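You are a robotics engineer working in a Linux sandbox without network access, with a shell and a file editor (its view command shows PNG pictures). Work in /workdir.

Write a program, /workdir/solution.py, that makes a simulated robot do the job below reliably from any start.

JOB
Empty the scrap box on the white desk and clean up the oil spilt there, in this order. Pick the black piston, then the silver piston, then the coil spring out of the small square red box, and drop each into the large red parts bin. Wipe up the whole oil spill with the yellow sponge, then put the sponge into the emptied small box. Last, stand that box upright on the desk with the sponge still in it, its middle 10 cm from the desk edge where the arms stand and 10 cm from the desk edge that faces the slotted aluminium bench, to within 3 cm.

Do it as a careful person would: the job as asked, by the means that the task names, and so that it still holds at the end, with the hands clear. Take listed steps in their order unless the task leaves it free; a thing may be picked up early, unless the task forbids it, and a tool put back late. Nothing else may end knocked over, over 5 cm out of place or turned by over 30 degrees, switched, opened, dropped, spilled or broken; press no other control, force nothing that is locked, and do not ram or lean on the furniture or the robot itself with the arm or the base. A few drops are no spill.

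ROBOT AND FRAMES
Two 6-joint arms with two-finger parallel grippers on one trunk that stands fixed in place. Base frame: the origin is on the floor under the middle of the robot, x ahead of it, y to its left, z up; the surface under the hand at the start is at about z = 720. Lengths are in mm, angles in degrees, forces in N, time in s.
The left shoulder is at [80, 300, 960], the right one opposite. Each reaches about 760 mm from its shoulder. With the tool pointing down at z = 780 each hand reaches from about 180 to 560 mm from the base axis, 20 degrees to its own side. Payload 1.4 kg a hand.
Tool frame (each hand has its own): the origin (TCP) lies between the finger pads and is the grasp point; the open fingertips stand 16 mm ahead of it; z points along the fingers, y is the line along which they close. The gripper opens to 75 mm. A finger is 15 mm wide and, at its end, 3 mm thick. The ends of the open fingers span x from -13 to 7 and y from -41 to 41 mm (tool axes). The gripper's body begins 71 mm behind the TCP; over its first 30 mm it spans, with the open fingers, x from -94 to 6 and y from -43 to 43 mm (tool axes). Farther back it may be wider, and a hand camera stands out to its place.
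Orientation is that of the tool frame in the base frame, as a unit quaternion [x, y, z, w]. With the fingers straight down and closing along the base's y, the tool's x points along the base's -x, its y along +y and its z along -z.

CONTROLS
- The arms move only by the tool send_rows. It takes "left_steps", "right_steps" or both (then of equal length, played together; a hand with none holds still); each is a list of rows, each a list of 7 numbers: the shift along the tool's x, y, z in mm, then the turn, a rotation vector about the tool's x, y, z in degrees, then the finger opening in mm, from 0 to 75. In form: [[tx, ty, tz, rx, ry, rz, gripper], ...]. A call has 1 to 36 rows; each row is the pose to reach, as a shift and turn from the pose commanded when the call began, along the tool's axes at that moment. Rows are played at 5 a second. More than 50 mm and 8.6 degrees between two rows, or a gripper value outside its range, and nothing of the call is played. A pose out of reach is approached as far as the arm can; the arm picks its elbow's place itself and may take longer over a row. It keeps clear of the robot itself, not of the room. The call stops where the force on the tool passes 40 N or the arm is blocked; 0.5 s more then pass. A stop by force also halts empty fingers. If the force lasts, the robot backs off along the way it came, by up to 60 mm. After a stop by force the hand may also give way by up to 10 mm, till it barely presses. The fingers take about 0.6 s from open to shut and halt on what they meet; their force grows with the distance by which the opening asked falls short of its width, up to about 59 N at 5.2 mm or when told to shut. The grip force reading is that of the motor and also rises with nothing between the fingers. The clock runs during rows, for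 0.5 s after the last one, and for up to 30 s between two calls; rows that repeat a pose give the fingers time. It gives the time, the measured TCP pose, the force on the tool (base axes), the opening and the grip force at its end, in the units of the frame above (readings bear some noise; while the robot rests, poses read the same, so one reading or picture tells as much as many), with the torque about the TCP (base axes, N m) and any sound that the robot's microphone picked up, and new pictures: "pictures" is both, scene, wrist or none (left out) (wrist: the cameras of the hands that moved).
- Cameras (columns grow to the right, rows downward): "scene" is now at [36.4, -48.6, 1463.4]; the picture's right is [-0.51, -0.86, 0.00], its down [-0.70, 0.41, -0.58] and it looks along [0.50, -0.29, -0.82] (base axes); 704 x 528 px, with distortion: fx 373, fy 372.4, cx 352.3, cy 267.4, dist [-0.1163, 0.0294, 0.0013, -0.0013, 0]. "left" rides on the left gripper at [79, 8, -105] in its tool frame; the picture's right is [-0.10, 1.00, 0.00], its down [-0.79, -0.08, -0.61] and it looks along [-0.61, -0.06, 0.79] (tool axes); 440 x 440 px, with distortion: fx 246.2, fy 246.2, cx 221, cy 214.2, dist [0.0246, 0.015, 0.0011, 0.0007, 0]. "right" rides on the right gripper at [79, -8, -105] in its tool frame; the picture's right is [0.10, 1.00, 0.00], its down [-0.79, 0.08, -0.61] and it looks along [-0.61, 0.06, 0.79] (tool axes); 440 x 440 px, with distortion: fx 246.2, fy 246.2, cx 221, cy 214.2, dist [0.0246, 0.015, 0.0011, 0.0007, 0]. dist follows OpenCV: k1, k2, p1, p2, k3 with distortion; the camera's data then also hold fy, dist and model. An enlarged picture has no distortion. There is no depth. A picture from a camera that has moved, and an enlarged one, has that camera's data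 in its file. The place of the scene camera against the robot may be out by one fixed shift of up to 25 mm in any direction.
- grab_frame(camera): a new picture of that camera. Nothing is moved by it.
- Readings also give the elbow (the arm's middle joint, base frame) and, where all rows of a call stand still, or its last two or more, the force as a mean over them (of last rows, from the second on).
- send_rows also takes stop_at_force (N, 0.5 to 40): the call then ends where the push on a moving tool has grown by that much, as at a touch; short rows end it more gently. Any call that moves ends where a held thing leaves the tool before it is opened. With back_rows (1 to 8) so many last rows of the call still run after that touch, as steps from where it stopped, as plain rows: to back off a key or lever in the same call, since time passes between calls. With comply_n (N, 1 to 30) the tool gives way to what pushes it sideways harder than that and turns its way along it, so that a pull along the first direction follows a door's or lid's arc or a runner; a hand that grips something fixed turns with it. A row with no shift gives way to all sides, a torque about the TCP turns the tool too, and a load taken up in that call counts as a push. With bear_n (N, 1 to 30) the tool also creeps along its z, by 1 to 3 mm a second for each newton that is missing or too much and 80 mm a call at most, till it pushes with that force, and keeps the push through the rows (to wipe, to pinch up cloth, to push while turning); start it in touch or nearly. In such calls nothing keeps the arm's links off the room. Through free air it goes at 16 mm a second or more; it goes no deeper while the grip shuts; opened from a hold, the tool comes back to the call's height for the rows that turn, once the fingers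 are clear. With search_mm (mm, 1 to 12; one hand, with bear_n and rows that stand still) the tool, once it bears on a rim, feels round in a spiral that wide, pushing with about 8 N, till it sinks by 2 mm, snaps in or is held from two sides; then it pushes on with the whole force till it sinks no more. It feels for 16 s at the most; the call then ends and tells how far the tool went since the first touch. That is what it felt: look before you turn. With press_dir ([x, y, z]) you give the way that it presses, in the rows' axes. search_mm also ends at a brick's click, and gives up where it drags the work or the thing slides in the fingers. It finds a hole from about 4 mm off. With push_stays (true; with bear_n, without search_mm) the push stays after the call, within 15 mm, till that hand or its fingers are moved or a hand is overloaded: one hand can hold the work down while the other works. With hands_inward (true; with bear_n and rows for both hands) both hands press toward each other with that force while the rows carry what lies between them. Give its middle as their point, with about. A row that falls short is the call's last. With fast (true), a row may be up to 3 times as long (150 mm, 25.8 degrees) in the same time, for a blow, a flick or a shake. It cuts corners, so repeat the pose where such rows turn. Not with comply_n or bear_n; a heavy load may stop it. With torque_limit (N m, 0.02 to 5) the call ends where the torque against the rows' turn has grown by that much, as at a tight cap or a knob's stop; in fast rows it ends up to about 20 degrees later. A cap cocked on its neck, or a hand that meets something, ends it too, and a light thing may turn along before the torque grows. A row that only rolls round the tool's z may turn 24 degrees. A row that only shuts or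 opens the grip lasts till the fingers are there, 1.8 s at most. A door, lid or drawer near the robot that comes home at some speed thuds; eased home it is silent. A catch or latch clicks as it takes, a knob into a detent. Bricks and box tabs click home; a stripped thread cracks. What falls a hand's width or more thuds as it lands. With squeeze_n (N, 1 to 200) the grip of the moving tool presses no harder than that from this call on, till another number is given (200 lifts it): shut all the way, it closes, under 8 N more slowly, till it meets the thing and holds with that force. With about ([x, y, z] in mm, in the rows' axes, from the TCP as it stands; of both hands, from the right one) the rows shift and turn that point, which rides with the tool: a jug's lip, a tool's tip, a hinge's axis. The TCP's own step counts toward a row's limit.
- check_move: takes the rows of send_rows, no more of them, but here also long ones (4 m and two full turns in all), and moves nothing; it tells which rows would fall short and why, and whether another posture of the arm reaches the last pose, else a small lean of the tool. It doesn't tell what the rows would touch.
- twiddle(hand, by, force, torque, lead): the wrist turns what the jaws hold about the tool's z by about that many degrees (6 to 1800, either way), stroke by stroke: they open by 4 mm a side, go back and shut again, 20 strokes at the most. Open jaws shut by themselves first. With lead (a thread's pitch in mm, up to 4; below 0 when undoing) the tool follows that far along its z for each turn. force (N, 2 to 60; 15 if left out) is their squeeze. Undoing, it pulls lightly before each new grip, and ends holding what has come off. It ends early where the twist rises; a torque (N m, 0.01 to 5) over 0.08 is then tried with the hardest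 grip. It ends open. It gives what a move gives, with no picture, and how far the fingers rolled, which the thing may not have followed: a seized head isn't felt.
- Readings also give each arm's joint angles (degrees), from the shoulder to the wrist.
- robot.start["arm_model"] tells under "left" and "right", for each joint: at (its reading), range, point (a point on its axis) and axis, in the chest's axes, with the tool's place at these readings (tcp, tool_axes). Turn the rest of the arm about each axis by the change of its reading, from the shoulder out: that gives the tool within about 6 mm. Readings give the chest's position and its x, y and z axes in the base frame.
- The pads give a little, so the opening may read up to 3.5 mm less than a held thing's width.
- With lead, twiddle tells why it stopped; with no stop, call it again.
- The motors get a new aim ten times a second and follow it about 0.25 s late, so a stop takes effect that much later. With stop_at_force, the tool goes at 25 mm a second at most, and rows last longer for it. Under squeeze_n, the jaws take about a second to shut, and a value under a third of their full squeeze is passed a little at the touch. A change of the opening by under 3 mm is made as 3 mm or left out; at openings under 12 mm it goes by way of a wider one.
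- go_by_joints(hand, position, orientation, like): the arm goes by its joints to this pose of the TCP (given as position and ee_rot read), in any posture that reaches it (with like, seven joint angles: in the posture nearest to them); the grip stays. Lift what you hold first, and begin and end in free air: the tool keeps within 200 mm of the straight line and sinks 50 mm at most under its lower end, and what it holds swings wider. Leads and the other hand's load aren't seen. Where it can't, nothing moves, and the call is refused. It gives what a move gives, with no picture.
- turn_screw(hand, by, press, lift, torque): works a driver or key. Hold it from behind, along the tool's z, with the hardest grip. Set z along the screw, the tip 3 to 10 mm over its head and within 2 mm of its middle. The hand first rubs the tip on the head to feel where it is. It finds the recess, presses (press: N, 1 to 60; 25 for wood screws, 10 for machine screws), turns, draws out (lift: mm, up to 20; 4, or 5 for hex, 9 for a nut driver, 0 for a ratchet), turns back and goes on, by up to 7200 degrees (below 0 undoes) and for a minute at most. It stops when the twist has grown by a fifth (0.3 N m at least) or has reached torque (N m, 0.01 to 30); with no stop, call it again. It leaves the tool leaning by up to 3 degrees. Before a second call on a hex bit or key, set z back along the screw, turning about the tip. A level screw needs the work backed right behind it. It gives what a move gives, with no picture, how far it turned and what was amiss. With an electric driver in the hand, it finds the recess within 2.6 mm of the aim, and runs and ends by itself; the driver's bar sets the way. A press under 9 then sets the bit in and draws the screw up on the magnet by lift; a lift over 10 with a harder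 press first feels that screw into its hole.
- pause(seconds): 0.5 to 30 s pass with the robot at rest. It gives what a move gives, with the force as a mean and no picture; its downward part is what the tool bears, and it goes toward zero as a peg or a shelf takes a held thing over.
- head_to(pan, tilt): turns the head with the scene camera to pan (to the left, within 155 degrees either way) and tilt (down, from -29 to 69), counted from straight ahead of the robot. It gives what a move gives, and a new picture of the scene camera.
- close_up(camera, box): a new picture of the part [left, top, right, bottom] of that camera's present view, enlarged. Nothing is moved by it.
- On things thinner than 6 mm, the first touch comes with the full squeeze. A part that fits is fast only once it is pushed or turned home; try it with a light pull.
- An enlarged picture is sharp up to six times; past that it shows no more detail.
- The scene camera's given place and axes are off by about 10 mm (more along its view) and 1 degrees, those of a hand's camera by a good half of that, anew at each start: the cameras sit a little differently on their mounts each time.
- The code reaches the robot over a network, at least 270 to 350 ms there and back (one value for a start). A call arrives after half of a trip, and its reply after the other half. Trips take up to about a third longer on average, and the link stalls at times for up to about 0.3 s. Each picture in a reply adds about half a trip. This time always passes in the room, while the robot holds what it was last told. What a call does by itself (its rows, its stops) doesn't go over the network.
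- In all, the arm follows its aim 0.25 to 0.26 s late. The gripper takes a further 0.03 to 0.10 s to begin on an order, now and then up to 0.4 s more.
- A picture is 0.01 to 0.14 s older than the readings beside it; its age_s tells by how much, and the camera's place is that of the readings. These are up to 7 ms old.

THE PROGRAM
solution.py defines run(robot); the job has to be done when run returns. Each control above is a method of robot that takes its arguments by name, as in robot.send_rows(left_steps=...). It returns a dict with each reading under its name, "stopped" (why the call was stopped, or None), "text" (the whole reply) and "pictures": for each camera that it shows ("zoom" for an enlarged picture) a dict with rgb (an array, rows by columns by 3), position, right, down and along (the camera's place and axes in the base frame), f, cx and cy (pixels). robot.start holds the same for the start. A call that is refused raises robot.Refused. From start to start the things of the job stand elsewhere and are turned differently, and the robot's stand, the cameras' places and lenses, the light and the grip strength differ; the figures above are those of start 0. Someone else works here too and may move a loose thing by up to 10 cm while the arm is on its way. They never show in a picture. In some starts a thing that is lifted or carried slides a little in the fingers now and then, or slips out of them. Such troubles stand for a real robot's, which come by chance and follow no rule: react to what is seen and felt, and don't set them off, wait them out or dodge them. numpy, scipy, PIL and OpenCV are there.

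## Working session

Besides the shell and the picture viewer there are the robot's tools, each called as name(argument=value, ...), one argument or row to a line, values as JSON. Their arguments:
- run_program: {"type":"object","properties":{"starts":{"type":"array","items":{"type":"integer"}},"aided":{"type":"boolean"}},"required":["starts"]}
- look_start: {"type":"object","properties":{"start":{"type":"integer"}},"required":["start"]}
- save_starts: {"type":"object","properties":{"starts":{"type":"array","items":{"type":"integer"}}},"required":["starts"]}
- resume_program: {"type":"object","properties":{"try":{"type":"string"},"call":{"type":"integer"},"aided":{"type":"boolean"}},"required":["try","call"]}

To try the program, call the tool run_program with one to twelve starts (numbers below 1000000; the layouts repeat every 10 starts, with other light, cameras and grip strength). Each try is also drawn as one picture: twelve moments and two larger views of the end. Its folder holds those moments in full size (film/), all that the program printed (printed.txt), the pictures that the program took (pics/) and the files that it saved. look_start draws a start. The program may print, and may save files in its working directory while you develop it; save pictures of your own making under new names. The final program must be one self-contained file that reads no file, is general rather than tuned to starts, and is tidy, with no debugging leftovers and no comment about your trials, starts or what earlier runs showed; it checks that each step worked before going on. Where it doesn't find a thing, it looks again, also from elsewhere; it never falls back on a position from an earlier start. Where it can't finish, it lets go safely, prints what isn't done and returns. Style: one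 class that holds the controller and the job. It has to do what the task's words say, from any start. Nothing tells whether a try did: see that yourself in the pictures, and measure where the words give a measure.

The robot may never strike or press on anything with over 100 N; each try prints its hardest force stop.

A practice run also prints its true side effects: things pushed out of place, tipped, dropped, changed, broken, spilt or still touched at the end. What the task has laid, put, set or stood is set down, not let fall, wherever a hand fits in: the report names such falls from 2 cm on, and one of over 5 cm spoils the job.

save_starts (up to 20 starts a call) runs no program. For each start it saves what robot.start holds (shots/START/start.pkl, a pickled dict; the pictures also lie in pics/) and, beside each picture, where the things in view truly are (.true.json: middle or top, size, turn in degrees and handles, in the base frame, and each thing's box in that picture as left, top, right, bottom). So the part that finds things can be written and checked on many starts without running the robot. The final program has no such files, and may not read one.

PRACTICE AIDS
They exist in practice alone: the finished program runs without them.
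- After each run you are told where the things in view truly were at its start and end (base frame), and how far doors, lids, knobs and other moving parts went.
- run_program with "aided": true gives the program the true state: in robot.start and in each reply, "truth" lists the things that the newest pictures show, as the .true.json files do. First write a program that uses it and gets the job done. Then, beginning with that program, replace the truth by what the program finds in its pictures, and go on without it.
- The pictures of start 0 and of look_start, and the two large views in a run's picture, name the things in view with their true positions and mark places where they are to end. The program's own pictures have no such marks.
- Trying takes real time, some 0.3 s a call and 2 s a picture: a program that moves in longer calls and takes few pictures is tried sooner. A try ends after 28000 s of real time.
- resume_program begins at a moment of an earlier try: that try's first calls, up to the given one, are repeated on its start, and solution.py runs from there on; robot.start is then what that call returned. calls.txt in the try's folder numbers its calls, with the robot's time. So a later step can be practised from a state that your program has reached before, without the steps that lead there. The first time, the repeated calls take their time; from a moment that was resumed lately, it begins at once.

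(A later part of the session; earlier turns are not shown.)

```bash
cd /workdir && cat p2.py
```

```text
# ---------------------------------------------------------------- the controller and the job

class DeskCleaner:
    def __init__(self, robot):
        self.robot = robot
        start = robot.start
        model = start["arm_model"]["right"]
        chest, chest_axes = np.array(start["chest position"]), np.array(start["chest axes"])
        used = np.any(model["axis"], axis=1)
        limits = np.array(model["range"])[used] + [5, -5]
        limits[2, 0] = 36                                   # keep the elbow well bent
        self.arm = SimpleNamespace(at=np.array(model["at"])[used], limits=limits, used=used,
                                   pivots=np.array(model["point"])[used] @ chest_axes + chest,
                                   hinges=unit(np.array(model["axis"])[used] @ chest_axes),
                                   tcp=np.array(model["tcp"]) @ chest_axes + chest,
                                   axes=(np.array(model["tool_axes"]) @ chest_axes).T)
        self.slant, self.rise = np.eye(3), np.zeros(3)      # the true hand pose against its reading
        self.command = None                                 # the joint angles that the motors aim at, if known
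        self.trunk = 153.0                                  # the x that the hand camera keeps from the robot's trunk
        self.missed = []                                    # poses that the hand failed to home in on, and so avoids
        self.take_readings(start)
        self.opening = min(self.width, 75.0)
        camera = view_of(start["pictures"]["right"])
        self.gains = {"right": white_balance(camera.rgb)}
        camera.eye, camera.axes = (camera.eye - self.position) @ self.axes, self.axes.T @ camera.axes
        self.hand_camera, self.camera_mount = camera, camera.eye
        self.head_camera, self.head_shift = None, np.zeros(3)
        self.box = self.bin = self.sponge = self.edges = self.goal = None
        self.first_overview = self.last_overview = None
        self.spill = self.oil = np.zeros((0, 3))            # where oil was at first, and where it still is
        self.held, self.hold = None, None                   # what the hand holds, and how
        self.parts = list(PARTS)                            # those that are not yet in the bin
        self.doubts = []                                    # what may be amiss, though the job went on

    # ------------------------------------------------------------ arm

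    def take_readings(self, reply):
        self.position = np.array(reply["right_position"], float)
        self.axes = Rotation.from_quat(reply["right_ee_rot"]).as_matrix()
        self.joints = np.array(reply["right_joint angles"])[self.arm.used]
        self.width, self.grip = reply["right_grip_width"], reply["right_grip_force"]

    @property
    def pose(self):
        return pose_of(self.position + self.rise, self.slant @ self.axes)

    def bearing(self, point):
        x, y = point[:2] - self.arm.pivots[0, :2]
        return np.degrees(np.arctan2(y, x))

    def kinematics(self, joints):
        """The tool's position, axes and Jacobian for each set of joint angles."""
        spin, shift = np.tile(np.eye(3), (len(joints), 1, 1)), np.zeros((len(joints), 3))
        pivots, hinges = [], []
        for pivot, hinge, angle in zip(self.arm.pivots, self.arm.hinges, (joints - self.arm.at).T):
            pivots.append(spin @ pivot + shift)
            hinges.append(spin @ hinge)
            spin = spin @ turn(angle[:, None] * hinge)
            shift = pivots[-1] - spin @ pivot
        tcp = spin @ self.arm.tcp + shift
        columns = [np.c_[np.radians(np.cross(hinge, tcp - pivot)), hinge] for pivot, hinge in zip(pivots, hinges)]
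        return tcp, spin @ self.arm.axes, np.stack(columns, -1)

    def solve(self, poses):
        """The joint angles that come nearest to each pose, and by how much they miss it or it is too near the trunk."""
        def toward(error, pull):
            return np.linalg.solve(pull @ pull.transpose(0, 2, 1) + 0.05 * np.eye(6), pull @ error[..., None])[..., 0]

        position, axes = poses[:, :3] - self.rise, self.slant.T @ axes_of(poses)
        low, high = np.minimum(self.arm.limits[:, 0], self.joints), np.maximum(self.arm.limits[:, 1], self.joints)
        joints, weight = np.tile(self.arm.at.clip(low, high), (len(poses), 1)), np.array([1, 1, 1, 4, 4, 4.0])
        for _ in range(16):
            tcp, tool, jacobian = self.kinematics(joints)
            error = np.c_[position - tcp, rotvec_of(axes @ tool.transpose(0, 2, 1))] * weight
            pull = jacobian.transpose(0, 2, 1) * weight
            free = np.where(toward(error, pull) > 0, joints < high, joints > low)
            step = toward(error, pull * free[..., None])
            joints = np.clip(joints + step * 20 / np.maximum(abs(step).max(1, keepdims=True), 20), low, high)
        x, _, z = np.moveaxis(position[..., None] + axes @ np.transpose([[112, -30, -145], [112, 14, -145]]), 1, 0)
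        return joints, length(error) + (self.trunk - np.interp(z, [890, 930], [0, 40]) - x).max(1).clip(0)

    def best(self, poses, merit, lift=0.0):
        """The index of the pose with the most merit that is within reach, also when lifted; None if there is none."""
        merit = merit - 100 * (sum(length(poses - pose) < 15 for pose in self.missed) // 2)
        order = np.argsort(-merit)[:np.isfinite(merit).sum()]
        for chunk in np.split(order, range(150, len(order), 150)) if len(order) else []:
            fine = self.solve(poses[chunk])[1] + self.solve(poses[chunk] + lift * UP)[1] < 1
            if fine.any():
                return chunk[fine.argmax()]
        return None

    def room(self, poses, opening, touching=None):
        """For each pose, the hand's distance from the things on the desk. The fingers may touch the named one."""
        gaps = [np.full(len(poses), 100.0)]
        for name, place, size, spare in (("bin", self.bin, BIN, 12), ("box", self.box, BOX, 0), ("sponge", self.sponge, SPONGE, 0)):
            if place is not None and name != self.held:
                points = placed(walls(size, size[0] / 10, np.linspace(size[2], 15, size[2] // 35 + 1)), place)
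                gaps.append(body_gap(points, poses, self.hold.block if self.held and name != touching else None) - spare)
                if name != touching:
                    gaps.append(finger_gap(points, poses, opening) - spare)
        return np.min(gaps, 0)

    def send(self, rows, **options):
        """Play the rows. Returns why they were stopped or fell short, or None."""
        reply = self.robot.send_rows(right_steps=[[*map(float, row), float(self.opening)] for row in rows], **options)
        self.take_readings(reply)
        stop = reply["stopped"] or next((why for what, why in reply.items() if "out of reach" in what), None)
        if stop:
            self.command = None
            self.trunk += 8 * ("robot's body" in stop)
        return stop

    def follow(self, steps):
        """Go along the poses of one call, leading each joint by its friction lag. Returns why that failed, or None."""
        joints, _ = self.solve(np.vstack([self.pose, steps]))
        lags = [np.zeros(6) if self.command is None else self.command - joints[0]]
        for change in np.diff(joints, axis=0):
            lags.append(np.clip(lags[-1] + 10 * change, -JOINT_LAG, JOINT_LAG))
        position, axes, jacobian = self.kinematics(joints + lags)
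        stop = self.send(np.c_[(position - position[0]) @ axes[0], rotvec_of(axes[0].T @ axes)][1:])
        behind = np.r_[position[-1] - self.position, rotvec_of(axes[-1] @ self.axes.T)]
        if not stop and length(behind[:3]) > 30:            # take the command back to where the hand is
            back, stop = -(behind.reshape(2, 3) @ axes[-1]).ravel(), "the hand is held up"
            self.send(np.linspace(0, back, 3 + int(max(length(back[:3]) / 40, length(back[3:]) / 7)))[1:])
        if stop:
            self.command = None
            return stop
        sag = np.linalg.solve(jacobian[-1], behind) - lags[-1]
        self.command = joints[-1] + lags[-1] - (sag if self.command is None else sag.clip(-JOINT_LAG, JOINT_LAG) / 2)
        return None

    def move(self, *poses, speed=150.0, restarts=3):
        """Go smoothly through the poses. False if the arm was stopped on the way."""
        path = np.array([self.pose, *poses])
        legs = np.diff(path, axis=0)
        times = np.r_[0, np.cumsum(np.maximum(length(legs[:, :3]) / speed, abs(legs[:, 3:]).sum(1) / 27) + 1e-3)]
        share = np.r_[np.linspace(0, 1, int(times[-1] * 5) + 6), 1, 1]
        clock = times[-1] * share ** 2 * (3 - 2 * share)
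        steps = np.array([np.interp(clock, times, column) for column in path.T]).T
        for first in range(1, len(steps), 36):
            stop = self.follow(steps[first:first + 36])
            if stop:                                        # the robot may also stop for a lost load that is still there
                now = clock[length((steps - self.pose)[:, :3]).argmin()]
                go_on = restarts > 0 and "left the tool" in stop and self.grips()
                return go_on and self.move(*path[1:][times[1:] >= now], speed=speed, restarts=restarts - 1)
        return True

    def settle(self, pose, speed=60.0, within=(3, 1.5, 4)):
        """Get to a nearby pose, to within these distances along the tool's axes. False if the hand is held up."""
        for _ in range(3):
            off = self.pose - pose
            if (abs(off[:3] @ axes_of(pose)) < within).all() and length(off[3:]) < 2:
                break
            if not self.move(pose, speed=speed) or length((self.pose - pose)[:3]) > 10:
                return False
        return length((self.pose - pose)[:3]) < 7

    def travel(self, goal):
        """Go to a pose by the shortest way that keeps clear of the things on the desk."""
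        def span(route):
            return length(np.diff(route[:, :3], axis=0)).sum()

        if self.command is None and self.pose[2] < PARK[2]:
            self.lift(15)
        start, routes = self.pose, []
        for lift, early, late in product((0, 25, 55, 100, 150), (0, 0.2, 0.4, 0.6, 1), (0, 0.4, 0.6, 0.8, 1)):
            if early <= late:
                routes.append(start + np.outer([0, early, late, 1], goal - start))
                routes[-1][1:3, 2] = max(start[2], goal[2]) + lift
        least, chosen = np.inf, None
        for route in sorted(routes, key=span):
            if span(route) >= least:
                break
            along = np.concatenate([np.linspace(a, b, 14) for a, b in zip(route, route[1:])])
            room = self.room(along, self.width)
            wanted = np.min([room[end] - 1 + 0.3 * (length((along - along[end])[:, :3]) - 30).clip(0) for end in (0, -1)], 0)
            cost = span(route) + 100 * (wanted.clip(max=15) - room).clip(0).max()
            if cost < least:
                cost += 100 * max(self.solve(along)[1].max() - 1, 0)
            if cost < least:
                least, chosen = cost, route
        return self.move(*chosen[1:], speed=110.0 if self.held else 150.0)

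    def lift(self, height):
        goal = self.pose + height * UP
        for _ in range(3):
            if self.pose[2] < goal[2] - 5:
                self.move(goal, speed=70.0)

    def park(self):
        """Take the arm out of the head camera's way. What it holds stays low over the bare desk."""
        pose = self.plan_set_down(self.free_spots(), PARK[:2] + [80, -60]) + 25 * UP if self.holds() else PARK
        if length(self.pose - pose) > 20:
            self.travel(pose)

    # ------------------------------------------------------------ holding things

    def set_fingers(self, opening, squeeze=25):
        self.opening = opening
        for _ in range(3):
            if not self.send(np.zeros((2, 6)), squeeze_n=squeeze):
                break

    def take_hold(self, name, place, shape):
        """Close the fingers on the thing at this place and note how it sits in the hand."""
        inside = in_tool_axes(np.vstack([place[:3], placed(shape, place)]), self.pose[None])[0]
        self.hold = SimpleNamespace(foot=inside[0], block=(inside.min(0), inside.max(0)), tilt=self.pose[4:], opening=self.opening)
        self.set_fingers(18.0 if name == "sponge" else 0.0, squeeze=200 if name in ("sponge", "box") else 25)
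        self.held = name
        return self.holds()

    def grips(self):
        """Whether the fingers' readings fit the thing that they took."""
        return {None: False, "sponge": self.grip > 2, "box": 0.6 < self.width < 15}.get(self.held, 3 < self.width < 26)

    def holds(self):
        """Whether the hand holds something. If it has lost its load, the fingers open again."""
        if self.held and not self.grips():
            self.let_go()
        return self.held is not None

    def let_go(self, opening=None):
        self.held = None
        self.set_fingers(opening or self.hold.opening)

    def poses_over(self, points, yaws):
        """Hand poses that stand the held thing on the points."""
        return poses_at(points, np.c_[yaws, np.tile(self.hold.tilt, (len(yaws), 1))], self.hold.foot)

    def plan_set_down(self, spots, near):
        """A pose that stands the held thing on one of the desk's spots, as near to a point as there is room."""
        spots = spots[np.argsort(length(spots - near))[:40]]
        options = np.array([[*spot, DESK, self.bearing(spot) + yaw] for spot in spots for yaw in range(-90, 91, 15)])
        poses = self.poses_over(options[:, :3], options[:, 3])
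        merit = (10 * np.minimum(self.room(poses, self.hold.opening), 15) - length(options[:, :2] - near)
                 - 0.2 * abs(poses[:, 3] - self.pose[3]))
        choice = self.best(poses, merit, lift=50)
        if choice is None:
            raise RuntimeError(f"there is no place within reach for the {self.held}")
        return poses[choice]

    def set_down(self, spots):
        """Stand the held thing on the nearest of these spots of the desk."""
        pose = self.plan_set_down(spots, self.pose[:2])
        for _ in range(3):
            arrived = self.travel(pose + 18 * UP)
            if not self.holds():
                break
            if arrived:
                self.move(pose - 4 * UP, speed=30.0)
                self.let_go()
                break
        self.lift(50)

    # ------------------------------------------------------------ cameras

    def close_up(self, camera, wide, points):
        """An enlarged picture, white-balanced, of the part of a camera's view that holds the points."""
        size = np.array(wide.rgb.shape[1::-1])
        pixels = project(wide, points).clip(0, size)
        span = size * np.clip((np.ptp(pixels, axis=0) / size).max(), 1 / 7, 0.95)
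        low = np.clip((pixels.min(0) + pixels.max(0) - span) / 2, 0, size - span)
        view = view_of(self.robot.close_up(camera=camera, box=[int(v) for v in (*low, *(low + span))])["pictures"]["zoom"])
< truncated lines 266-641 >
...ose, *((self.box, sight_in_box) if in_box else (part.place, sight_on_desk)), offsets)
        if pose is not None and self.settle(pose, speed=30.0, within=(2.5, 2.5, 2.5)):
            self.take_hold(part.name, part.place, part_rings(part.name, part.lying).reshape(-1, 3))
        if in_box:
            self.leave_box()
        else:
            self.lift(40)
        return self.holds()

    def plan_drop(self):
        """A pose low over the middle of the bin, or as near to it as the arm reaches."""
        options = np.array(list(product((-30, -15, 0, 15, 30), range(-70, 71, 20), (-40, -15, 10, 35, 60),
                                        (-30, 0, 30), (10, 25, 35, 45, 55, 65, 75))), float)
        points = placed(options[:, :3] + [0, 0, BIN[2]], self.bin)
        poses = poses_at(points, np.c_[self.bearing(self.bin) + options[:, 3], options[:, 4], np.zeros(len(points))], [0, 0, 18])
        inside = (np.array(BIN[:2]) / 2 - abs(options[:, :2])).min(1)
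        merit = inside - 0.1 * abs(options[:, 1]) - 0.3 * options[:, 2] - 0.2 * abs(options[:, 3]) - 0.4 * options[:, 4]
        choice = self.best(poses, np.where(self.room(poses, 40) > 5, merit, -np.inf), lift=60)
        if choice is None:
            raise RuntimeError("the parts bin is out of reach")
        return poses[choice]

    def over_bin(self):
        return (abs(local(self.from_tool([0, 0, 18]), self.bin)[:2]) < np.array(BIN[:2]) / 2 - 20).all()

    def drop_into_bin(self):
        """Carry the held part to the bin and drop it there. False if it was lost on the way."""
        for _ in range(5):
            pose = self.plan_drop()
            above = pose + max(DESK + BIN[2] + 55 - pose[2], 0) * UP
            arrived = self.travel(above) and self.holds() and self.bin_stays() and self.move(pose, speed=80.0)
            landed = (arrived or not self.holds()) and self.over_bin() and self.bin_stays()
            if landed:
                self.let_go(35.0)
            self.lift(above[2] - self.pose[2])
            if not self.holds():
                return landed
            self.survey()
            if not self.holds():
                return False
        raise RuntimeError("the hand doesn't get to the parts bin")

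    def scrap_part(self, name):
        """Bring a part into the bin, from the box or from wherever it has fallen."""
        tried, carried, unseen = [], False, 0
        for side in (0, 0, 70, -70) * 3:
            others = self.parts_in_box(self.look_into_box(side))
            part = others.pop(name, None) or self.search_desk(name, side, thorough=unseen > 0)
            unseen = 0 if part else unseen + 1
            if unseen == 3 and carried:
                self.doubts.append(f"the {name} slipped on its way and was not seen again, so it may not be in the parts bin")
                break
            if part and self.pick_part(part, list(others.values()), tried):
                tried, carried = [], True
                if self.drop_into_bin() and not self.search_desk(name, side, thorough=False):
                    break
        else:
            raise RuntimeError(f"the {name} is not to be found or doesn't stay in the fingers")
        self.parts.remove(name)

    # ------------------------------------------------------------ the sponge and the oil

    def sight_sponge(self):
        view = self.hand_view(placed(corners(SPONGE, 30), self.sponge))
        place = self.locate_sponge(view, is_yellow(view.rgb))
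        if place is None:
            return None
        if place[2] < DESK + 15:                            # lying on the desk, it tells the hand's true height
            self.rise, place[2] = self.rise + [0, 0, DESK - place[2]], DESK
        self.sponge = np.r_[place[:3], self.sponge[3] + wrap(place[3] - self.sponge[3], 180)]
        return self.sponge

    def sponge_in_hand(self):
        """The pixels that the held sponge covers in the hand camera's picture of the fingers."""
        return is_yellow(self.hand_view(self.from_tool(list(product((-40, 50), (-35, 35), (-10, 40))))).rgb)

    def pick_sponge(self):
        """One attempt to take the sponge by its waist."""
        if self.sponge is None:
            return False
        angles = np.array([[wrap(self.sponge[3] + flip), pitch, 0] for flip in (0, 180) for pitch in (30, 24, 20, 16, 8, 0)])
        poses = poses_at(self.sponge[:3] + [0, 0, 14], angles, PAD)
        merit = (10 * np.minimum(self.room(poses, 52, "sponge"), 3) - abs(angles[:, 1] - 24)
                 - 0.1 * abs(angles[:, 0] - self.bearing(self.sponge)))
        choice = self.best(poses, merit, lift=60)
        if choice is None:
            raise RuntimeError("the sponge lies out of reach")
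        self.set_fingers(52.0)
        pose = self.home_in(poses[choice], self.sponge, self.sight_sponge, [55 * UP, 22 * UP])
        if pose is not None and self.settle(pose, speed=40.0, within=(2.5, 3, 2.5)):
            self.take_hold("sponge", self.sponge, corners(SPONGE) * [0.87, 1.05, 1])
        self.lift(18 if self.held else 50)
        if self.holds():
            self.hold.looks = self.sponge_in_hand() & (self.sponge[2] < DESK + 15)
        return self.holds()

    def sponge_sits_well(self):
        """Whether the sponge was taken flat from the desk and hasn't slid in the fingers since."""
        now = self.sponge_in_hand()
        return (now & self.hold.looks).sum() > 0.75 * (now | self.hold.looks).sum()

    def find_spill(self):
        for view in self.overviews(self.first_overview):
            level = ground(view, DESK)
            stains, _ = oil_stains(view, self.on_desk(level, 8) & in_work_area(level))
            self.spill = self.oil = points_of(view, largest(stains), DESK)
            if len(self.spill) > 20:
                return
        raise RuntimeError("the oil is not in sight")

    def look_for_oil(self):
        """Update the points of the desk on which there is oil; hidden ones count as before. Returns their share of the spill."""
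        self.survey()
        low, high = self.spill.min(0) - 55, self.spill.max(0) + 55
        view = self.head_view([[x, y, DESK] for x, y in product(*zip(low[:2], high[:2]))])
        level = ground(view, DESK)
        oil, hidden = oil_stains(view, self.on_desk(level, 8) & ((level > low) & (level < high)).all(-1))
        if len(self.oil):
            self.oil = self.oil[sample(hidden, project(view, self.oil)[None])[0] > 0]
        self.oil = np.vstack([self.oil, points_of(view, oil, DESK)])
        return len(self.oil) / len(self.spill)

    def plan_strokes(self, gap):
        """Side-by-side strokes (pairs of poses) over the most oil that keep this gap from things; and the oil they leave."""
        middle, plans = self.oil.mean(0), []
        for yaw in self.bearing(middle) + np.arange(-105, 91, 15):
            frame = np.r_[middle, yaw]
            across, along, _ = local(self.oil, frame).T
            span = max(np.ptp(across) - 16, 0)
            strokes, left, tight = [], np.ones(len(self.oil), bool), 0
            for lane in (across.min() + across.max() - span) / 2 + np.linspace(0, span, int(np.ceil(span / 26)) + 1):
                under = abs(across - lane) < 24
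                if not under.any():
                    continue
                first, last = along[under].min(), along[under].max()
                steps = np.arange(first - 30, last + 31, 3)
                points = placed([[lane, step, 0] for step in steps], frame)
                poses = self.poses_over(points, np.full(len(steps), yaw))
                room = self.room(poses, self.width)
                wanted = np.interp(steps.clip(first, last), steps, room - 2).clip(gap, 10)   # no nearer to things than the oil asks
                fine = largest((room > wanted) & self.on_desk(points, 22) & (self.solve(poses)[1] < 1))
                tight += np.where(fine, (10 - room).clip(0) / 15, 1).mean()
                if fine.sum() > 5:
                    strokes.append(poses[fine][[0, -1] if room[fine][0] > room[fine][-1] else [-1, 0]])
                    left &= ~(under & (along > steps[fine][0] - 8) & (along < steps[fine][-1] + 8))
            cost = left.sum() + 50 * left.mean() + 10 * tight + len(strokes) + abs(yaw - self.pose[3]) / 30
            plans.append((cost, strokes, self.oil[left]))
        return min(plans, key=lambda plan: plan[0])[1:]

    def wipe(self, press, gap):
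        """Rub the sponge there and back along each stroke, aiming this far into the desk for a light press."""
        strokes, left = self.plan_strokes(gap)
        for start, end in strokes:
            if self.travel(start + 18 * UP):
                self.move(start - press * UP, end - press * UP, speed=60.0)
                self.move(start - press * UP, start + 18 * UP, speed=60.0)
                self.lift(start[2] + 18 - self.pose[2])
            if not self.holds():
                return
        self.oil = left

    def box_near_oil(self):
        return (abs(local(self.oil, self.box)[:, :2]).max(1) < BOX[0] / 2 + 8).any()

    def wipe_up(self):
        for attempt in range(10):
            if not self.look_for_oil():
                return
            if self.box_near_oil():                         # lay the sponge down, then stand the box aside
                if self.holds() or self.pick_box():
                    self.set_down(self.free_spots())
            elif self.holds() or self.pick_sponge():
                self.wipe(press=4.5 + attempt / 2, gap=max(4 - 5 * attempt, -5))
        if self.look_for_oil() > 0.05:
            raise RuntimeError("the sponge can't be held or doesn't get the oil off")
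        if len(self.oil):
            self.doubts.append("a trace of oil doesn't come off the desk")

    def sponge_in_box(self, view):
        """Whether the picture shows the sponge, and only within the box's rim."""
        yellow = is_yellow(view.rgb) & silhouette(view, placed(corners(BOX, 40), self.box))
        inside = silhouette(view, placed(corners((*BOX[:2], 0), 2) + [0, 0, BOX[2]], self.box))
        return (yellow & inside).sum() > max(0.97 * yellow.sum(), 700 * pixels_per_mm(view, self.box) ** 2)

    def lower_into_box(self):
        """One attempt to lay the held sponge on the box's floor."""
        poses = self.poses_over(self.box[:3] + [0, 0, BOX_FLOOR], wrap(self.box[3] + np.arange(4) * 90))
        merit = 10 * np.minimum(self.room(poses, 45, "box"), 10) - abs(poses[:, 3] - self.bearing(self.box))
        choice = self.best(poses, merit, lift=50)
        if choice is None:
            raise RuntimeError("the small box stands out of reach")
        heights = np.arange(12.0)[:, None] * UP             # as low as the fingers have room to open
        lowest = heights[min((finger_gap(self.rim(), poses[choice] + heights, 45) < BOX_WALL / 2 + 2.5).sum(), 11)]
        pose = self.home_in(poses[choice], self.box, self.sight_box, [48 * UP])
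        if pose is not None and self.settle(pose + lowest):
            self.let_go(45.0)
        self.leave_box()

    def pack_sponge(self):
        for _ in range(8):
            if self.holds() or self.pick_sponge():
                if self.sponge_sits_well():
                    self.lower_into_box()
                else:
                    self.set_down(self.free_spots())
            if self.sponge_in_box(self.survey()):
                return
        raise RuntimeError("the sponge doesn't go into the small box")

    # ------------------------------------------------------------ the box

    def pick_box(self):
        """One attempt to take the box by the middle of a wall, beside the sponge if that lies in it."""
        view = self.look_into_box()
        inside = silhouette(view, placed(corners(BOX), self.box))
        sponge = np.vstack([self.box[:3], points_of(view, is_yellow(view.rgb) & inside, DESK + BOX_FLOOR + SPONGE[2], 2.0)])
        options = np.array([[*placed([0, (BOX[1] - BOX_WALL) / 2, BOX[2] - 13], self.box + [0, 0, 0, wall]),
                             wrap(self.box[3] + wall + flip), pitch, 0]
                            for wall, flip, pitch in product((0, 90, 180, 270), (0, 180), (0, 8, 16, 24))])
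        poses = poses_at(options[:, :3], options[:, 3:], PAD)
        merit = (10 * np.minimum(finger_gap(sponge, poses, 14), 3) + 10 * np.minimum(self.room(poses, 14, "box"), 10)
                 - 0.5 * abs(poses[:, 4] - 16) - 0.3 * abs(poses[:, 3] - self.bearing(self.box)))
        choice = self.best(poses, merit, lift=40)
        if choice is None:
            raise RuntimeError("the small box stands out of reach")
        self.set_fingers(14.0)
        pose = self.home_in(poses[choice], self.box, self.sight_box, [32 * UP, 8 * UP])
        if pose is not None and self.settle(pose, speed=30.0, within=(3, 3, 3)):
            self.take_hold("box", self.box, corners(BOX))
        self.lift(18 if self.held else 45)
        return self.holds()

    def place_box(self):
        """Stand the box at the goal, and again with a corrected aim if the head camera sees it off."""
        aim = self.goal
        for attempt in range(6):
            if self.pick_box():
                self.set_down(aim[None])
            if not self.sponge_in_box(self.survey()):
                self.pack_sponge()
            off = self.box[:2] - self.goal
            if length(off) < 14 + 2 * attempt:
                return
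            if length(self.box[:2] - aim) < 35:
                aim = aim - off
        raise RuntimeError("the small box doesn't get to its place")

    # ------------------------------------------------------------ the job

    def prepare(self):
        self.find_goal()
        self.calibrate_hand_camera()
        self.align_head_camera()
        self.find_goal()
        self.find_spill()

    def withdraw(self):
        """Set down what the hand still holds and take the arm away."""
        try:
            if self.holds():
                self.set_down(self.free_spots())
            self.park()
        except (RuntimeError, self.robot.Refused) as trouble:
            print(f"The arm could not be taken away: {trouble}.")

    def do_job(self):
        steps = [("look over the desk", self.prepare),
                 *((f"drop the {name} into the parts bin", partial(self.scrap_part, name)) for name in PARTS),
                 ("wipe up the oil", self.wipe_up),
                 ("put the sponge into the small box", self.pack_sponge),
                 ("stand the small box at the desk's corner", self.place_box)]
        for done, (_, step) in enumerate(steps):
            try:
                step()
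            except (RuntimeError, self.robot.Refused) as trouble:
                self.withdraw()
                print(f"Stopped, as {trouble}. Not done: {'; '.join(what for what, _ in steps[done:])}.")
                return
        for doubt in self.doubts:
            print(f"Perhaps not done: {doubt}.")
        print("The rest of the job is done." if self.doubts else "The job is done.")
```

```bash
cd /workdir && sed -n 262,645p p2.py
```

```text
        pixels = project(wide, points).clip(0, size)
        span = size * np.clip((np.ptp(pixels, axis=0) / size).max(), 1 / 7, 0.95)
        low = np.clip((pixels.min(0) + pixels.max(0) - span) / 2, 0, size - span)
        view = view_of(self.robot.close_up(camera=camera, box=[int(v) for v in (*low, *(low + span))])["pictures"]["zoom"])
        gains = self.gains.setdefault(camera, white_balance(view.rgb))
        view.rgb = np.minimum(view.rgb * gains, 255 * gains.min())
        return view

    def head_view(self, points):
        view = self.close_up("scene", self.head_camera, np.asarray(points) - self.head_shift)
        view.eye += self.head_shift
        return view

    def shift_head_camera(self, shift):
        self.head_shift += shift
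        self.first_overview.eye += shift

    def on_hand(self, view):
        """The view, placed where the hand camera is now."""
        axes = axes_of(self.pose)
        return SimpleNamespace(**{**vars(view), "eye": self.pose[:3] + axes @ self.hand_camera.eye, "axes": axes @ self.hand_camera.axes})

    def hand_view(self, points):
        view = self.close_up("right", self.on_hand(self.hand_camera), points)
        self.axes = view.axes @ self.hand_camera.axes.T     # the picture's readings are newer than the last move's
        self.position = view.eye - self.axes @ self.camera_mount
        return self.on_hand(view)

    def from_tool(self, points):
        return np.asarray(points) @ axes_of(self.pose).T + self.pose[:3]

    def finger_mask(self, view):
        mask = np.zeros(view.rgb.shape[:2], bool)
        for side, heights in product((1, -1), ((-1, 23), (23, 62))):
            points = [[x, side * (self.width / 2 + y), 16 - h] for h in heights
                      for x in (7.5, finger_back(h)) for y in (-1, finger_thickness(h) + 1.5)]
            mask |= silhouette(view, self.from_tool(points))
        return mask

    def fingertip_pixel(self, view, tip):
        """The pixel of the fingertip that should lie at this point of the tool, or None."""
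        found = project(view, self.from_tool(tip))
        ahead = project(view, self.from_tool(tip - self.hand_camera.axes[:, 1] * [1, 0, 1])) - found
        scale, ahead, light = length(ahead), unit(ahead), view.rgb.max(-1)
        pixels = np.moveaxis(np.indices(light.shape)[::-1], 0, -1)
        for reach, level in ((32, 0.25), (7, 0.5)):
            near = length(pixels - found) < reach * scale
            dark, bright = np.percentile(light[near], [2, 60])
            finger = pixels[largest(near & (light < dark + level * (bright - dark)) & (redness(view.rgb) < 0.15))]
            if len(finger) < reach * scale ** 2 or dark > 0.7 * bright:
                return None
            out = finger @ ahead
            end = np.sort(out)[-3:].mean()
            middle = finger[out > end - 1.5 * scale].mean(0)
            found = middle + ahead * (end - middle @ ahead)
        return found

    def calibrate_hand_camera(self):
        """Find where the camera sits on the hand from the fingertips, seen twice against the bare desk."""
        self.set_fingers(75.0)
        spots, eyes = self.free_spots(), []
        for yaw in (-10, 10, -45, 45, 0, -75, 75):
            angles = [[self.bearing(spot) + yaw, 0, 0] for spot in spots]
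            poses = poses_at(np.c_[spots, np.full(len(spots), DESK)], angles, [-33, 4, 80])
            choice = self.best(poses, np.where(self.room(poses, 75) > 15, -length(spots - self.goal), -np.inf))
            if choice is None:
                continue
            self.travel(poses[choice])
            tips = np.array([(TIP + [0, self.width / 2, 0]) * [1, side, 1] for side in (1, -1)])
            view = self.hand_view(self.from_tool(tips * [1, 1.8, 1]))
            pixels = [self.fingertip_pixel(view, tip) for tip in tips]
            if any(pixel is None for pixel in pixels):
                continue
            across = [np.eye(3) - np.outer(way, way) for way in unit(rays(view, pixels)) @ axes_of(self.pose)]
            eye = np.linalg.solve(sum(across), sum(a @ tip for a, tip in zip(across, tips)))
            if length(across[0] @ (tips[0] - eye)) > 2 or length(eye - self.hand_camera.eye) > 45:
                continue
            for other in eyes:
                if length(eye - other) < 2:
                    self.hand_camera.eye = (eye + other) / 2
                    return
            eyes.append(eye)
        raise RuntimeError("the hand camera doesn't show the fingertips clearly")

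    # ------------------------------------------------------------ finding things

    def overview(self):
        return self.head_view([[x, y, DESK] + self.head_shift for x, y in product(*WORK_AREA)])

    def overviews(self, *at_hand):
        """Head pictures of the work area to search in turn: those at hand, then new ones, at last from other angles."""
        yield from at_hand
        for pan, tilt in ((0, 0), (0, 0), (8, 4), (-8, -4)):
            self.park()
            if self.head_camera is None or pan:
                self.head_camera = view_of(self.robot.head_to(pan=HEAD[0] + pan, tilt=HEAD[1] + tilt)["pictures"]["scene"])
            yield self.overview()

    def survey(self):
        """With the arm out of the way, find the bin, the box and the sponge."""
        for view in self.overviews():
            area = shows_work_area(view)
            red = is_red(view.rgb) & area
            found_bin = fit_block(view, largest(red), BIN, rise=0.0 if self.first_overview else 3.0)
            if found_bin is None:
                continue
            if self.first_overview is None:                 # the bin's size in the picture tells the camera's true height
                self.first_overview = view
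                self.shift_head_camera([0, 0, DESK - found_bin[2]])
                found_bin[2] = DESK
            box = fit_block(view, largest(red & ~silhouette(view, placed(corners(BIN, 6), found_bin))), BOX)
            if box is None:
                continue
            self.bin, self.box, self.last_overview = found_bin, box, view
            loose = self.held != "sponge" and not self.sponge_in_box(view)
            self.sponge = self.locate_sponge(view, largest(is_yellow(view.rgb) & area)) if loose else None
            return view
        raise RuntimeError("the parts bin and the small box are not both in sight")

    def find_goal(self):
        """Find the point 10 cm from the desk's near edge and from its left edge, which faces the aluminium bench."""
        for view in self.overviews(self.survey()):
            for inside in (self.box, self.sponge, self.bin - [170, 0, 0, 0]):
                near = inside is not None and find_desk_edge(view, inside, 180)
                left = near and find_desk_edge(view, inside[:2] + near[0] * (near[1] - near[0] @ inside[:2] - 110), 90)
                if left and abs(near[0] @ left[0]) < 0.06:
                    self.edges = np.array([near[0], left[0]])
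                    self.goal = np.linalg.solve(self.edges, [near[1] - 100, left[1] - 100])
                    return
        raise RuntimeError("the desk's edges are not in sight")

    def on_desk(self, points, margin):
        return ((points[..., :2] - self.goal) @ self.edges.T < 100 - margin).all(-1)

    def free_spots(self):
        """Points within reach and well away from the oil that have bare desk all around them."""
        grid = level_grid(np.r_[self.goal, DESK], 560, 5)
        first, last = (np.nan_to_num(sample(view.rgb, project(view, grid))) for view in (self.first_overview, self.last_overview))
        desk = self.on_desk(grid, 0)
        light = np.maximum(first.mean(-1), last.mean(-1))   # the arm may hide what was bare at first
        bare = desk & ~is_coloured(last) & (light > 0.55 * np.percentile(light[desk], 90))
        room, spots = 5 * ndimage.distance_transform_edt(bare)[::4, ::4].ravel(), grid[::4, ::4, :2].reshape(-1, 2)
        room = np.minimum(room, length(spots[:, None] - self.spill[::5, :2]).min(1, initial=999) - 60)
        room[length(spots - self.arm.pivots[0, :2]) > 500] = 0
        return spots[room >= min(room.max() - 12, 75)]

    def locate_box(self, view, within=45):
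        """The box near where it was last seen: its foot's middle and its axes, or None."""
        red = is_red(view.rgb)
        red &= ~silhouette(view, placed(corners(BIN, 10), self.bin)) | silhouette(view, placed(corners(BOX, 3), self.box))
        red &= silhouette(view, placed(corners(BOX, within), self.box))
        found, most = None, 0.35
        for guess in (self.box, None):
            place = fit_block(view, red, BOX, guess, rise=8.0)
            if place is not None:
                foot, axes, share = refine_box(view, np.r_[place[:3], self.box[3] + wrap(place[3] - self.box[3], 90)])
                if share > most and axes[2, 2] > 0.98:
                    found, most = (foot, axes), share
        return found

    def locate_sponge(self, view, yellow):
        """The sponge's place, or None. It is only a rough one if the sponge doesn't lie flat on the desk."""
        if len(points_of(view, yellow, DESK)) < 30:
            return None
        on_box = abs(local(points_of(view, yellow, DESK + BOX[2]).mean(0), self.box)[:2]).max() < BOX[0] / 2 - 5
        place = None if on_box else fit_block(view, yellow, SPONGE, rise=2.0 if view.eye[2] < DESK + 400 else 0.0)
        if place is None:
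            foot = DESK + (25 if on_box else 0)
            points = points_of(view, yellow, foot + 16, 2.0)[:, :2]
            x, y = np.linalg.eigh(np.cov(points.T))[1][:, 1]
            place = np.r_[points.mean(0), foot, np.degrees(np.arctan2(y, x))]
        return place

    def see_box(self, margin=14):
        """Measure the box with the hand camera. As it stands level, it also tells the hand's true height and tilt."""
        view = self.hand_view(placed(corners(BOX, margin), self.box))
        found = self.locate_box(view, margin + 30)
        if found is None or abs(self.rise[2] + DESK - found[0][2]) > 30:
            return None
        foot, axes = found
        level = turn(np.degrees(np.cross(axes[:, 2], [0, 0, 1])))
        foot = self.pose[:3] + level @ (foot - self.pose[:3])
        self.slant, self.rise = level @ self.slant, self.rise + [0, 0, DESK - foot[2]]
        self.box = np.r_[foot[:2], DESK, self.box[3] + wrap(rotvec_of(level @ axes)[2] - self.box[3])]
        return self.on_hand(view)

    def look_at(self, point, half, side=0):
        """Bring the hand camera steeply over a place of this half-width, from the given side if the arm can."""
        options = np.array(list(product(range(-90, 91, 15), (0, 8, 16, 24, 32), (185, 215, 260))), float)
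        angles = np.c_[self.bearing(point) + options[:, 0], options[:, 1], np.zeros(len(options))]
        back = half + (options[:, 2] - 35) * np.tan(np.radians(options[:, 1]))
        way = np.radians(angles[:, 0])
        eyes = np.c_[point[0] - back * np.cos(way), point[1] - back * np.sin(way), DESK + options[:, 2]]
        poses = poses_at(eyes, angles, self.hand_camera.eye)
        sight = local(np.linspace(point[:3], eyes, 8)[1:5], self.bin)
        past_bin = (abs(sight[..., :2]) - np.array(BIN[:2]) / 2).max(-1).min(0)
        merit = (10 * np.minimum(self.room(poses, self.width), 18) + 3 * np.minimum(past_bin, 25)
                 - back - options[:, 2] / 2 - 0.5 * abs(options[:, 0] - side))
        choice = self.best(poses, merit)
        return choice is not None and self.travel(poses[choice])

    def look_into_box(self, side=0):
        """A hand picture of the box from above. If the box has gone from its place, the head looks for it."""
        for attempt in range(4):
            self.look_at(self.box, 58, side + (0, 0, 60, -60)[attempt])
            for _ in range(3):
                before, view = self.box, self.see_box()
                if view and length((self.box - before)[:2]) < 10:
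                    return view
                if not (view or self.see_box(margin=70)):
                    break
            self.survey()
        raise RuntimeError("the hand camera doesn't find the small box")

    def align_head_camera(self):
        """Shift the head camera's place so that it sees the box where the hand does."""
        for _ in range(5):
            found = self.locate_box(self.head_view(placed(corners(BOX, 35), self.box)))
            self.look_into_box()
            by_hand = self.box
            self.park()
            again = self.locate_box(self.head_view(placed(corners(BOX, 55), self.box)))
            if found and again and length((found[0] - again[0])[:2]) < 10:
                self.shift_head_camera(by_hand[:3] - (found[0] + again[0]) / 2)
                return
            self.survey()
        raise RuntimeError("head and hand cameras don't agree on the small box")

    def bin_stays(self):
        """Whether the bin is still where it was last seen. The arm may hide part of it."""
        view = self.overview()
        known = silhouette(view, placed(corners(BIN, 14), self.bin)) | silhouette(view, placed(corners(BOX, 25), self.box))
        stray = largest(is_red(view.rgb) & shows_work_area(view) & ~known)
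        return stray.sum() < 1200 * pixels_per_mm(view, self.bin) ** 2

    def home_in(self, pose, anchor, sight, offsets):
        """Come down toward a pose that is planned around a thing's place, sighting the thing at each offset from it.

        Returns the pose as corrected, or None if the thing has gone from its place or the hand was held up."""
        inside, yaw = local(pose[:3], anchor), pose[3] - anchor[3]
        self.missed.append(pose)
        if not self.travel(pose + offsets[0]):
            return None
        for offset in offsets:
            for _ in range(3):
                place = sight() if self.settle(pose + offset) else None
                if place is None or length((place - anchor)[:2]) > 30 or abs(place[3] - anchor[3]) > 12:
                    return None
                anchor, before, pose = place, pose, np.r_[placed(inside, place), place[3] + yaw, pose[4:]]
                if length((pose - before)[:2]) < 4:
                    break
            self.settle(pose + offset)
        self.missed.pop()
        return pose

    def sight_box(self):
        return None if self.see_box() is None else self.box

    def rim(self):
        return placed(walls(BOX, 3, [BOX[2] - BOX_WALL / 2, BOX[2] / 2], BOX_WALL / 2), self.box)

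    def leave_box(self):
        """Draw the fingers out over the box's rim. If the box comes along, set it back and free the fingers."""
        for _ in range(3):
            low, known = self.pose, (self.rise, self.slant, self.box)
            self.lift(17)
            if self.see_box() is None or self.rise[2] > known[0][2] - 9:
                break
            self.rise, self.slant, self.box = known
            self.move(low, speed=30.0)
            self.let_go(None if self.held else max(self.width - 5, 8))
        self.lift(DESK + BOX[2] + 45 - self.pose[2])

    # ------------------------------------------------------------ the parts

    def parts_in_box(self, view):
        inner = BOX[0] - 2 * BOX_WALL - 2.5
        visible = silhouette(view, placed(corners((inner, inner, 0)) + [0, 0, BOX[2] - 1], self.box)) & ~self.finger_mask(view)
        floor, scale, sought, found = self.box[:3] + [0, 0, BOX_FLOOR], pixels_per_mm(view, self.box), list(self.parts), {}
        while sought:                                       # the clearest part first, so that no other is matched to it
            part = max((match_part(view, name, visible, floor, 36, in_box=True) for name in sought), key=lambda part: part.score)
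            sought.remove(part.name)
            if part.score > 0.68 and part.strength > 0.35:
                found[part.name] = part
                visible &= ~ndimage.binary_dilation(part_silhouette(view, part), iterations=int(scale) + 1)
        return found

    def plan_pinch(self, part, others, tried):
        """The hand pose and opening that leave the fingers the most room around a part, unlike the poses tried."""
        cylinders, rings = PARTS[part.name], part_rings(part.name, part.lying)
        if part.lying:
            across = part.place[3] + np.array([-10, 0, 10, 170, 180, 190])
            holds = [(ring.mean((0, 1)), 2 * radius, across) for ring, (_, _, radius) in zip(rings, cylinders)]
            holds.append(((rings[0, 0].mean(0) + rings[-1, -1].mean(0)) / 2, cylinders[-1][1] + 2, across + 90))
        else:
            holds = [([0, 0, cylinders[-1][1] - 6.5], 2 * cylinders[-1][2], self.bearing(part.place) + np.arange(-105, 106, 7.5))]
        # How much wider than the part the fingers open, and how far off their middle it sits in x and y.
        jaws = ((6, 0, 0), (8, 0, 0), (10, 0, 0), (13, 0, 0), (8, 0, 1.5), (8, 0, -1.5), (10, 4, 0), (10, -3, 0))
        options = np.array([[*placed(point, part.place), wrap(yaw), pitch, lean, width + spare, *aside, 0]
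                            for point, width, yaws in holds for yaw, pitch, lean, (spare, *aside) in
                            product(yaws, (0, 8, 16, 24, 32, 40), (-21, -14, -7, 0, 7, 14, 21), jaws)])
        openings = options[:, 6]
        poses = poses_at(options[:, :3], options[:, 3:6], PAD + options[:, 7:])
        axes = axes_of(poses)
        lowest = poses[:, 2] + axes[:, 2] @ [6.5, 0, 16] - abs(axes[:, 2, 1]) * (openings / 2 + 2)
        raised = np.maximum(part.place[2] + 1 - lowest, 0)
        poses += raised[:, None] * UP
        points = [placed(part_rings(p.name, p.lying, 4)[:, :, ::2].reshape(-1, 3), p.place) for p in [part, *others]]
        gap = np.min([finger_gap(points[0], poses, openings), finger_gap(self.rim(), poses, openings, True) - BOX_WALL / 2,
                      *(finger_gap(other, poses, openings, True) for other in points[1:])], 0)
        merit = (np.minimum(gap, 6) - 0.1 * abs(poses[:, 5]) - 0.05 * poses[:, 4] - 0.7 * raised - 0.35 * abs(options[:, 7])
                 - 0.008 * abs(poses[:, 3] - self.bearing(part.place)))
        for pose in tried:
            merit -= 2 * ((length((poses - pose)[:, :2]) < 15) & (abs(poses - pose)[:, 3] < 25))
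        for good in np.array_split(np.argsort(-merit), 5):
            room = self.room(poses[good], openings[good], touching="box")
            choice = self.best(poses[good], np.where(room > -15, merit[good] + np.minimum(room, 8), -np.inf), lift=55)
            if choice is not None:
                return poses[good[choice]], openings[good[choice]]
        raise RuntimeError(f"the {part.name} lies out of reach")

    def stray_spots(self, view):
        """Points of the desk at which a small thing lies that wasn't there at first."""
        scale = pixels_per_mm(view, self.box)
        level = ground(view, DESK)
        before = sample(darkness(self.first_overview, 40 * scale), project(self.first_overview, level))
        new = darkness(view, 40 * scale) - 1.2 * grown(np.nan_to_num(before, nan=9), 1)
        hand = silhouette(view, self.from_tool(list(product((-115, 130), (-75, 75), (-280, 30)))))
        things = silhouette(view, placed(corners(BIN), self.bin)) | silhouette(view, placed(corners(BOX), self.box))
        area = self.on_desk(level, 0) & in_work_area(level) & ~hand & ~things & ~grown(is_coloured(view.rgb), 2)
        labels, count = ndimage.label(ndimage.binary_closing((new > 0.12) & area))
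        index = np.arange(1, count + 1)
        sizes = ndimage.sum(labels > 0, labels, index) / scale ** 2
        order = np.argsort(-ndimage.sum(new, labels, index))
        middles = [np.argwhere(labels == index[i]).mean(0)[::-1] for i in order if 60 < sizes[i] < 1500]
        return [np.r_[on_plane(view, middle, DESK + 8)[:2], DESK] for middle in middles[:3]]

    def part_on_desk(self, name, spot):
        """The part, if the hand camera shows it near this spot of the desk."""
        view = self.hand_view(placed(corners((90, 90, 22)), np.r_[spot[:3], 0]))
        scale = pixels_per_mm(view, spot)
        visible = ~self.finger_mask(view) & ~grown(without_details(is_coloured(view.rgb), 3.5 * scale) > 0, 1.5 * scale)
        part = match_part(view, name, visible, spot, 25, in_box=False)
        shape, light = part_silhouette(view, part), view.rgb.mean(-1)
        around = light[grown(shape, 7 * scale) & ~grown(shape, 3 * scale) & visible]
        free = (around > 0.3 * np.percentile(light, 90)).sum() > 0.7 * around.size      # no corner of a larger, dark thing
        return part if free and part.score > 0.65 and part.strength > 0.42 else None

    def search_desk(self, name, side, thorough):
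        """Look for the part where the head sees something new and, if thorough, where things block its view."""
        view = self.survey()
        spots = self.stray_spots(view)
        for place, distance in ((self.box, 62), (self.sponge, 42)):
            if thorough and place is not None:
                spots.append(np.r_[place[:2] + distance * unit(place[:2] - view.eye[:2]), DESK])
        for spot in spots:
            part = self.look_at(spot, 35, side) and self.part_on_desk(name, spot)
            if part:
                return part
        return None

    def pick_part(self, part, others, tried):
        """One attempt to get the part into the fingers."""
        def sight_in_box():
            view = self.see_box()
            again = view and self.parts_in_box(view).get(part.name)
            moved = again and again.score > 0.85 and length(local(again.place[:3], self.box) - inside) > 8
            return None if view is None or moved else self.box

        def sight_on_desk():
            again = self.part_on_desk(part.name, part.place)
            return again and np.r_[again.place[:3], part.place[3]]

        in_box, inside = part.place[2] > DESK, local(part.place[:3], self.box)
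        pose, opening = self.plan_pinch(part, others, tried)
        tried.append(pose)
        self.set_fingers(opening)
        back = np.r_[-17 * axes_of(pose)[:, 2], 0, 0, 0]
        offsets = [back + (DESK + BOX[2] + 32 - pose[2] - back[2]) * UP, back]
        pose = self.home_in(pose, *((self.box, sight_in_box) if in_box else (part.place, sight_on_desk)), offsets)
        if pose is not None and self.settle(pose, speed=30.0, within=(2.5, 2.5, 2.5)):
            self.take_hold(part.name, part.place, part_rings(part.name, part.lying).reshape(-1, 3))
        if in_box:
            self.leave_box()
```

View /workdir/runs/032_start195/film.png

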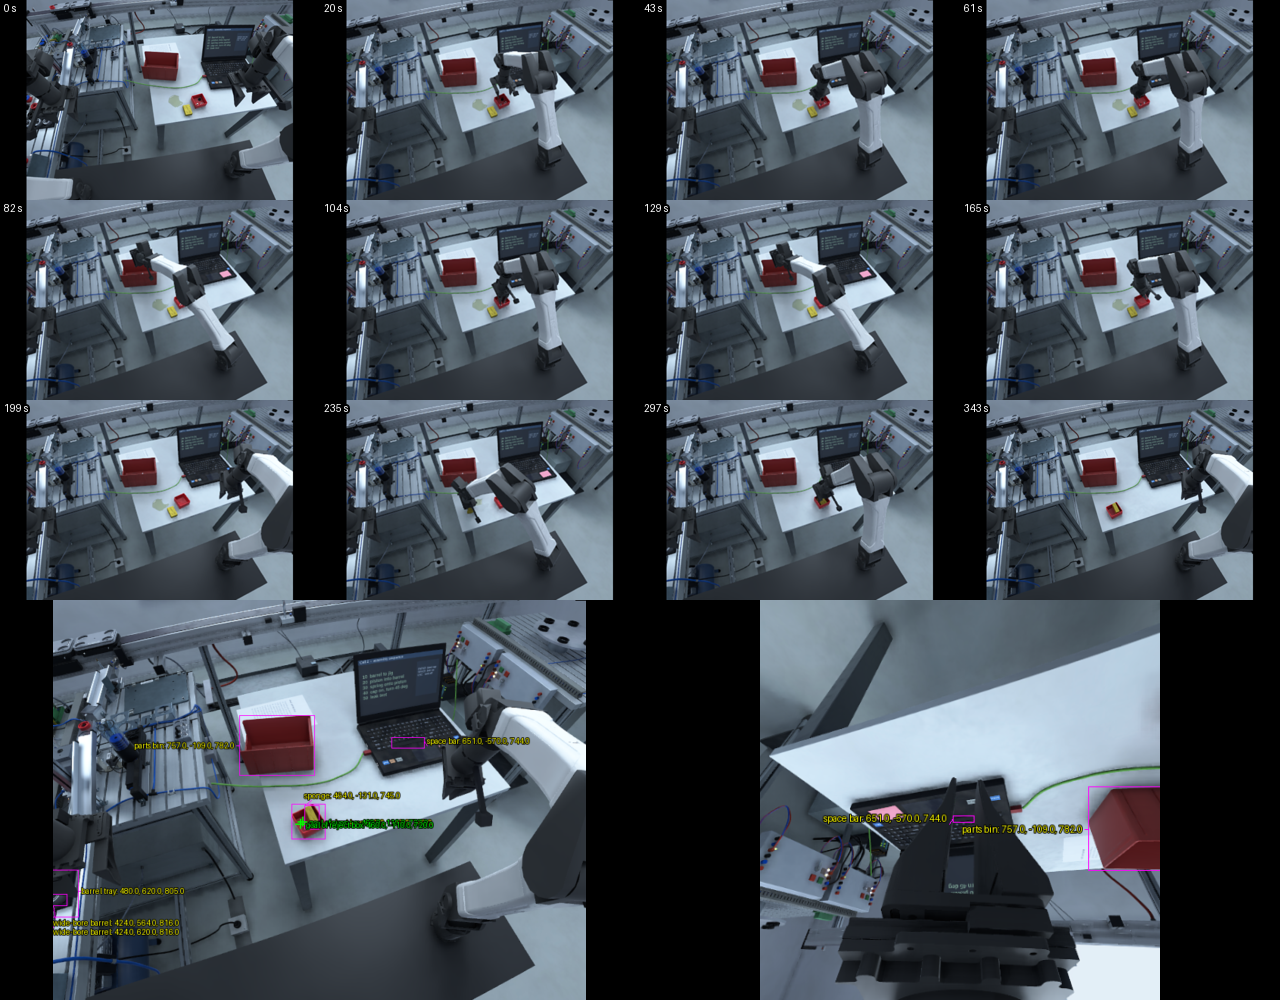

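```bash
cd /workdir && cat mont.py; ls runs/032_start195/pics/*.png | tail -16 | tr '\n' ' '; python3 mont.py 4 300 $(ls runs/032_start195/pics/*.png | tail -16); tail -60 runs/032_start195/calls.txt | cut -c1-150
```

```text
import sys
from PIL import Image, ImageDraw
def mont(files, out, cols=4, h=400):
    ims=[Image.open(f).convert('RGB') if isinstance(f,str) else Image.fromarray(f) for f in files]
    ims=[im.resize((int(im.width*h/im.height),h),Image.LANCZOS) for im in ims]
    for im,f in zip(ims,files):
        if isinstance(f,str): ImageDraw.Draw(im).text((3,3),f.split('/')[-1],fill=(255,255,0))
    rows=[ims[i:i+cols] for i in range(0,len(ims),cols)]
    o=Image.new('RGB',(max(sum(i.width for i in r) for r in rows),h*len(rows)))
    for j,r in enumerate(rows):
        x=0
        for im in r: o.paste(im,(x,j*h)); x+=im.width
    o.save(out)
if __name__=='__main__':
    mont(sys.argv[3:],'/workdir/tmp/m.png',int(sys.argv[1]),int(sys.argv[2]))
runs/032_start195/pics/110_zoom.png runs/032_start195/pics/113_zoom.png runs/032_start195/pics/114_zoom.png runs/032_start195/pics/117_zoom.png runs/032_start195/pics/121_zoom.png runs/032_start195/pics/125_zoom.png runs/032_start195/pics/147_zoom.png runs/032_start195/pics/148_zoom.png runs/032_start195/pics/149_zoom.png runs/032_start195/pics/151_zoom.png runs/032_start195/pics/157_zoom.png runs/032_start195/pics/160_zoom.png runs/032_start195/pics/162_zoom.png runs/032_start195/pics/166_zoom.png runs/032_start195/pics/169_zoom.png runs/032_start195/pics/179_zoom.png 85 194.8 s close_up
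86 199.4 s send_rows
87 199.7 s close_up
88 200.4 s close_up
89 202.2 s send_rows
90 206.2 s send_rows
91 206.4 s close_up
92 209.0 s send_rows
93 211.6 s send_rows
94 211.8 s close_up
95 214.7 s send_rows
96 216.3 s send_rows
97 218.7 s send_rows
98 219.0 s close_up
99 223.7 s send_rows
100 228.5 s send_rows
101 233.1 s send_rows
102 235.5 s send_rows
103 240.2 s send_rows
104 244.8 s send_rows
105 247.0 s send_rows
106 249.5 s send_rows
107 254.2 s send_rows
108 258.8 s send_rows
109 261.0 s send_rows
110 263.4 s send_rows
111 268.2 s send_rows
112 272.8 s send_rows
113 275.0 s send_rows
114 281.6 s send_rows
115 281.9 s close_up
116 282.5 s close_up
117 283.1 s close_up
118 288.0 s send_rows
119 288.3 s close_up
120 290.8 s send_rows
121 293.6 s send_rows
122 294.9 s send_rows
123 297.3 s send_rows
124 297.6 s close_up
125 300.5 s send_rows
126 304.3 s send_rows
127 304.6 s close_up
128 309.0 s send_rows
129 309.3 s close_up
130 311.8 s send_rows
131 314.8 s send_rows
132 315.1 s close_up
133 317.6 s send_rows
134 320.0 s send_rows
135 320.2 s close_up
136 323.0 s send_rows
137 324.4 s send_rows
138 326.8 s send_rows
139 330.6 s send_rows
140 333.4 s send_rows
141 335.2 s send_rows
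142 338.0 s send_rows
143 342.8 s send_rows
144 343.0 s close_up
```

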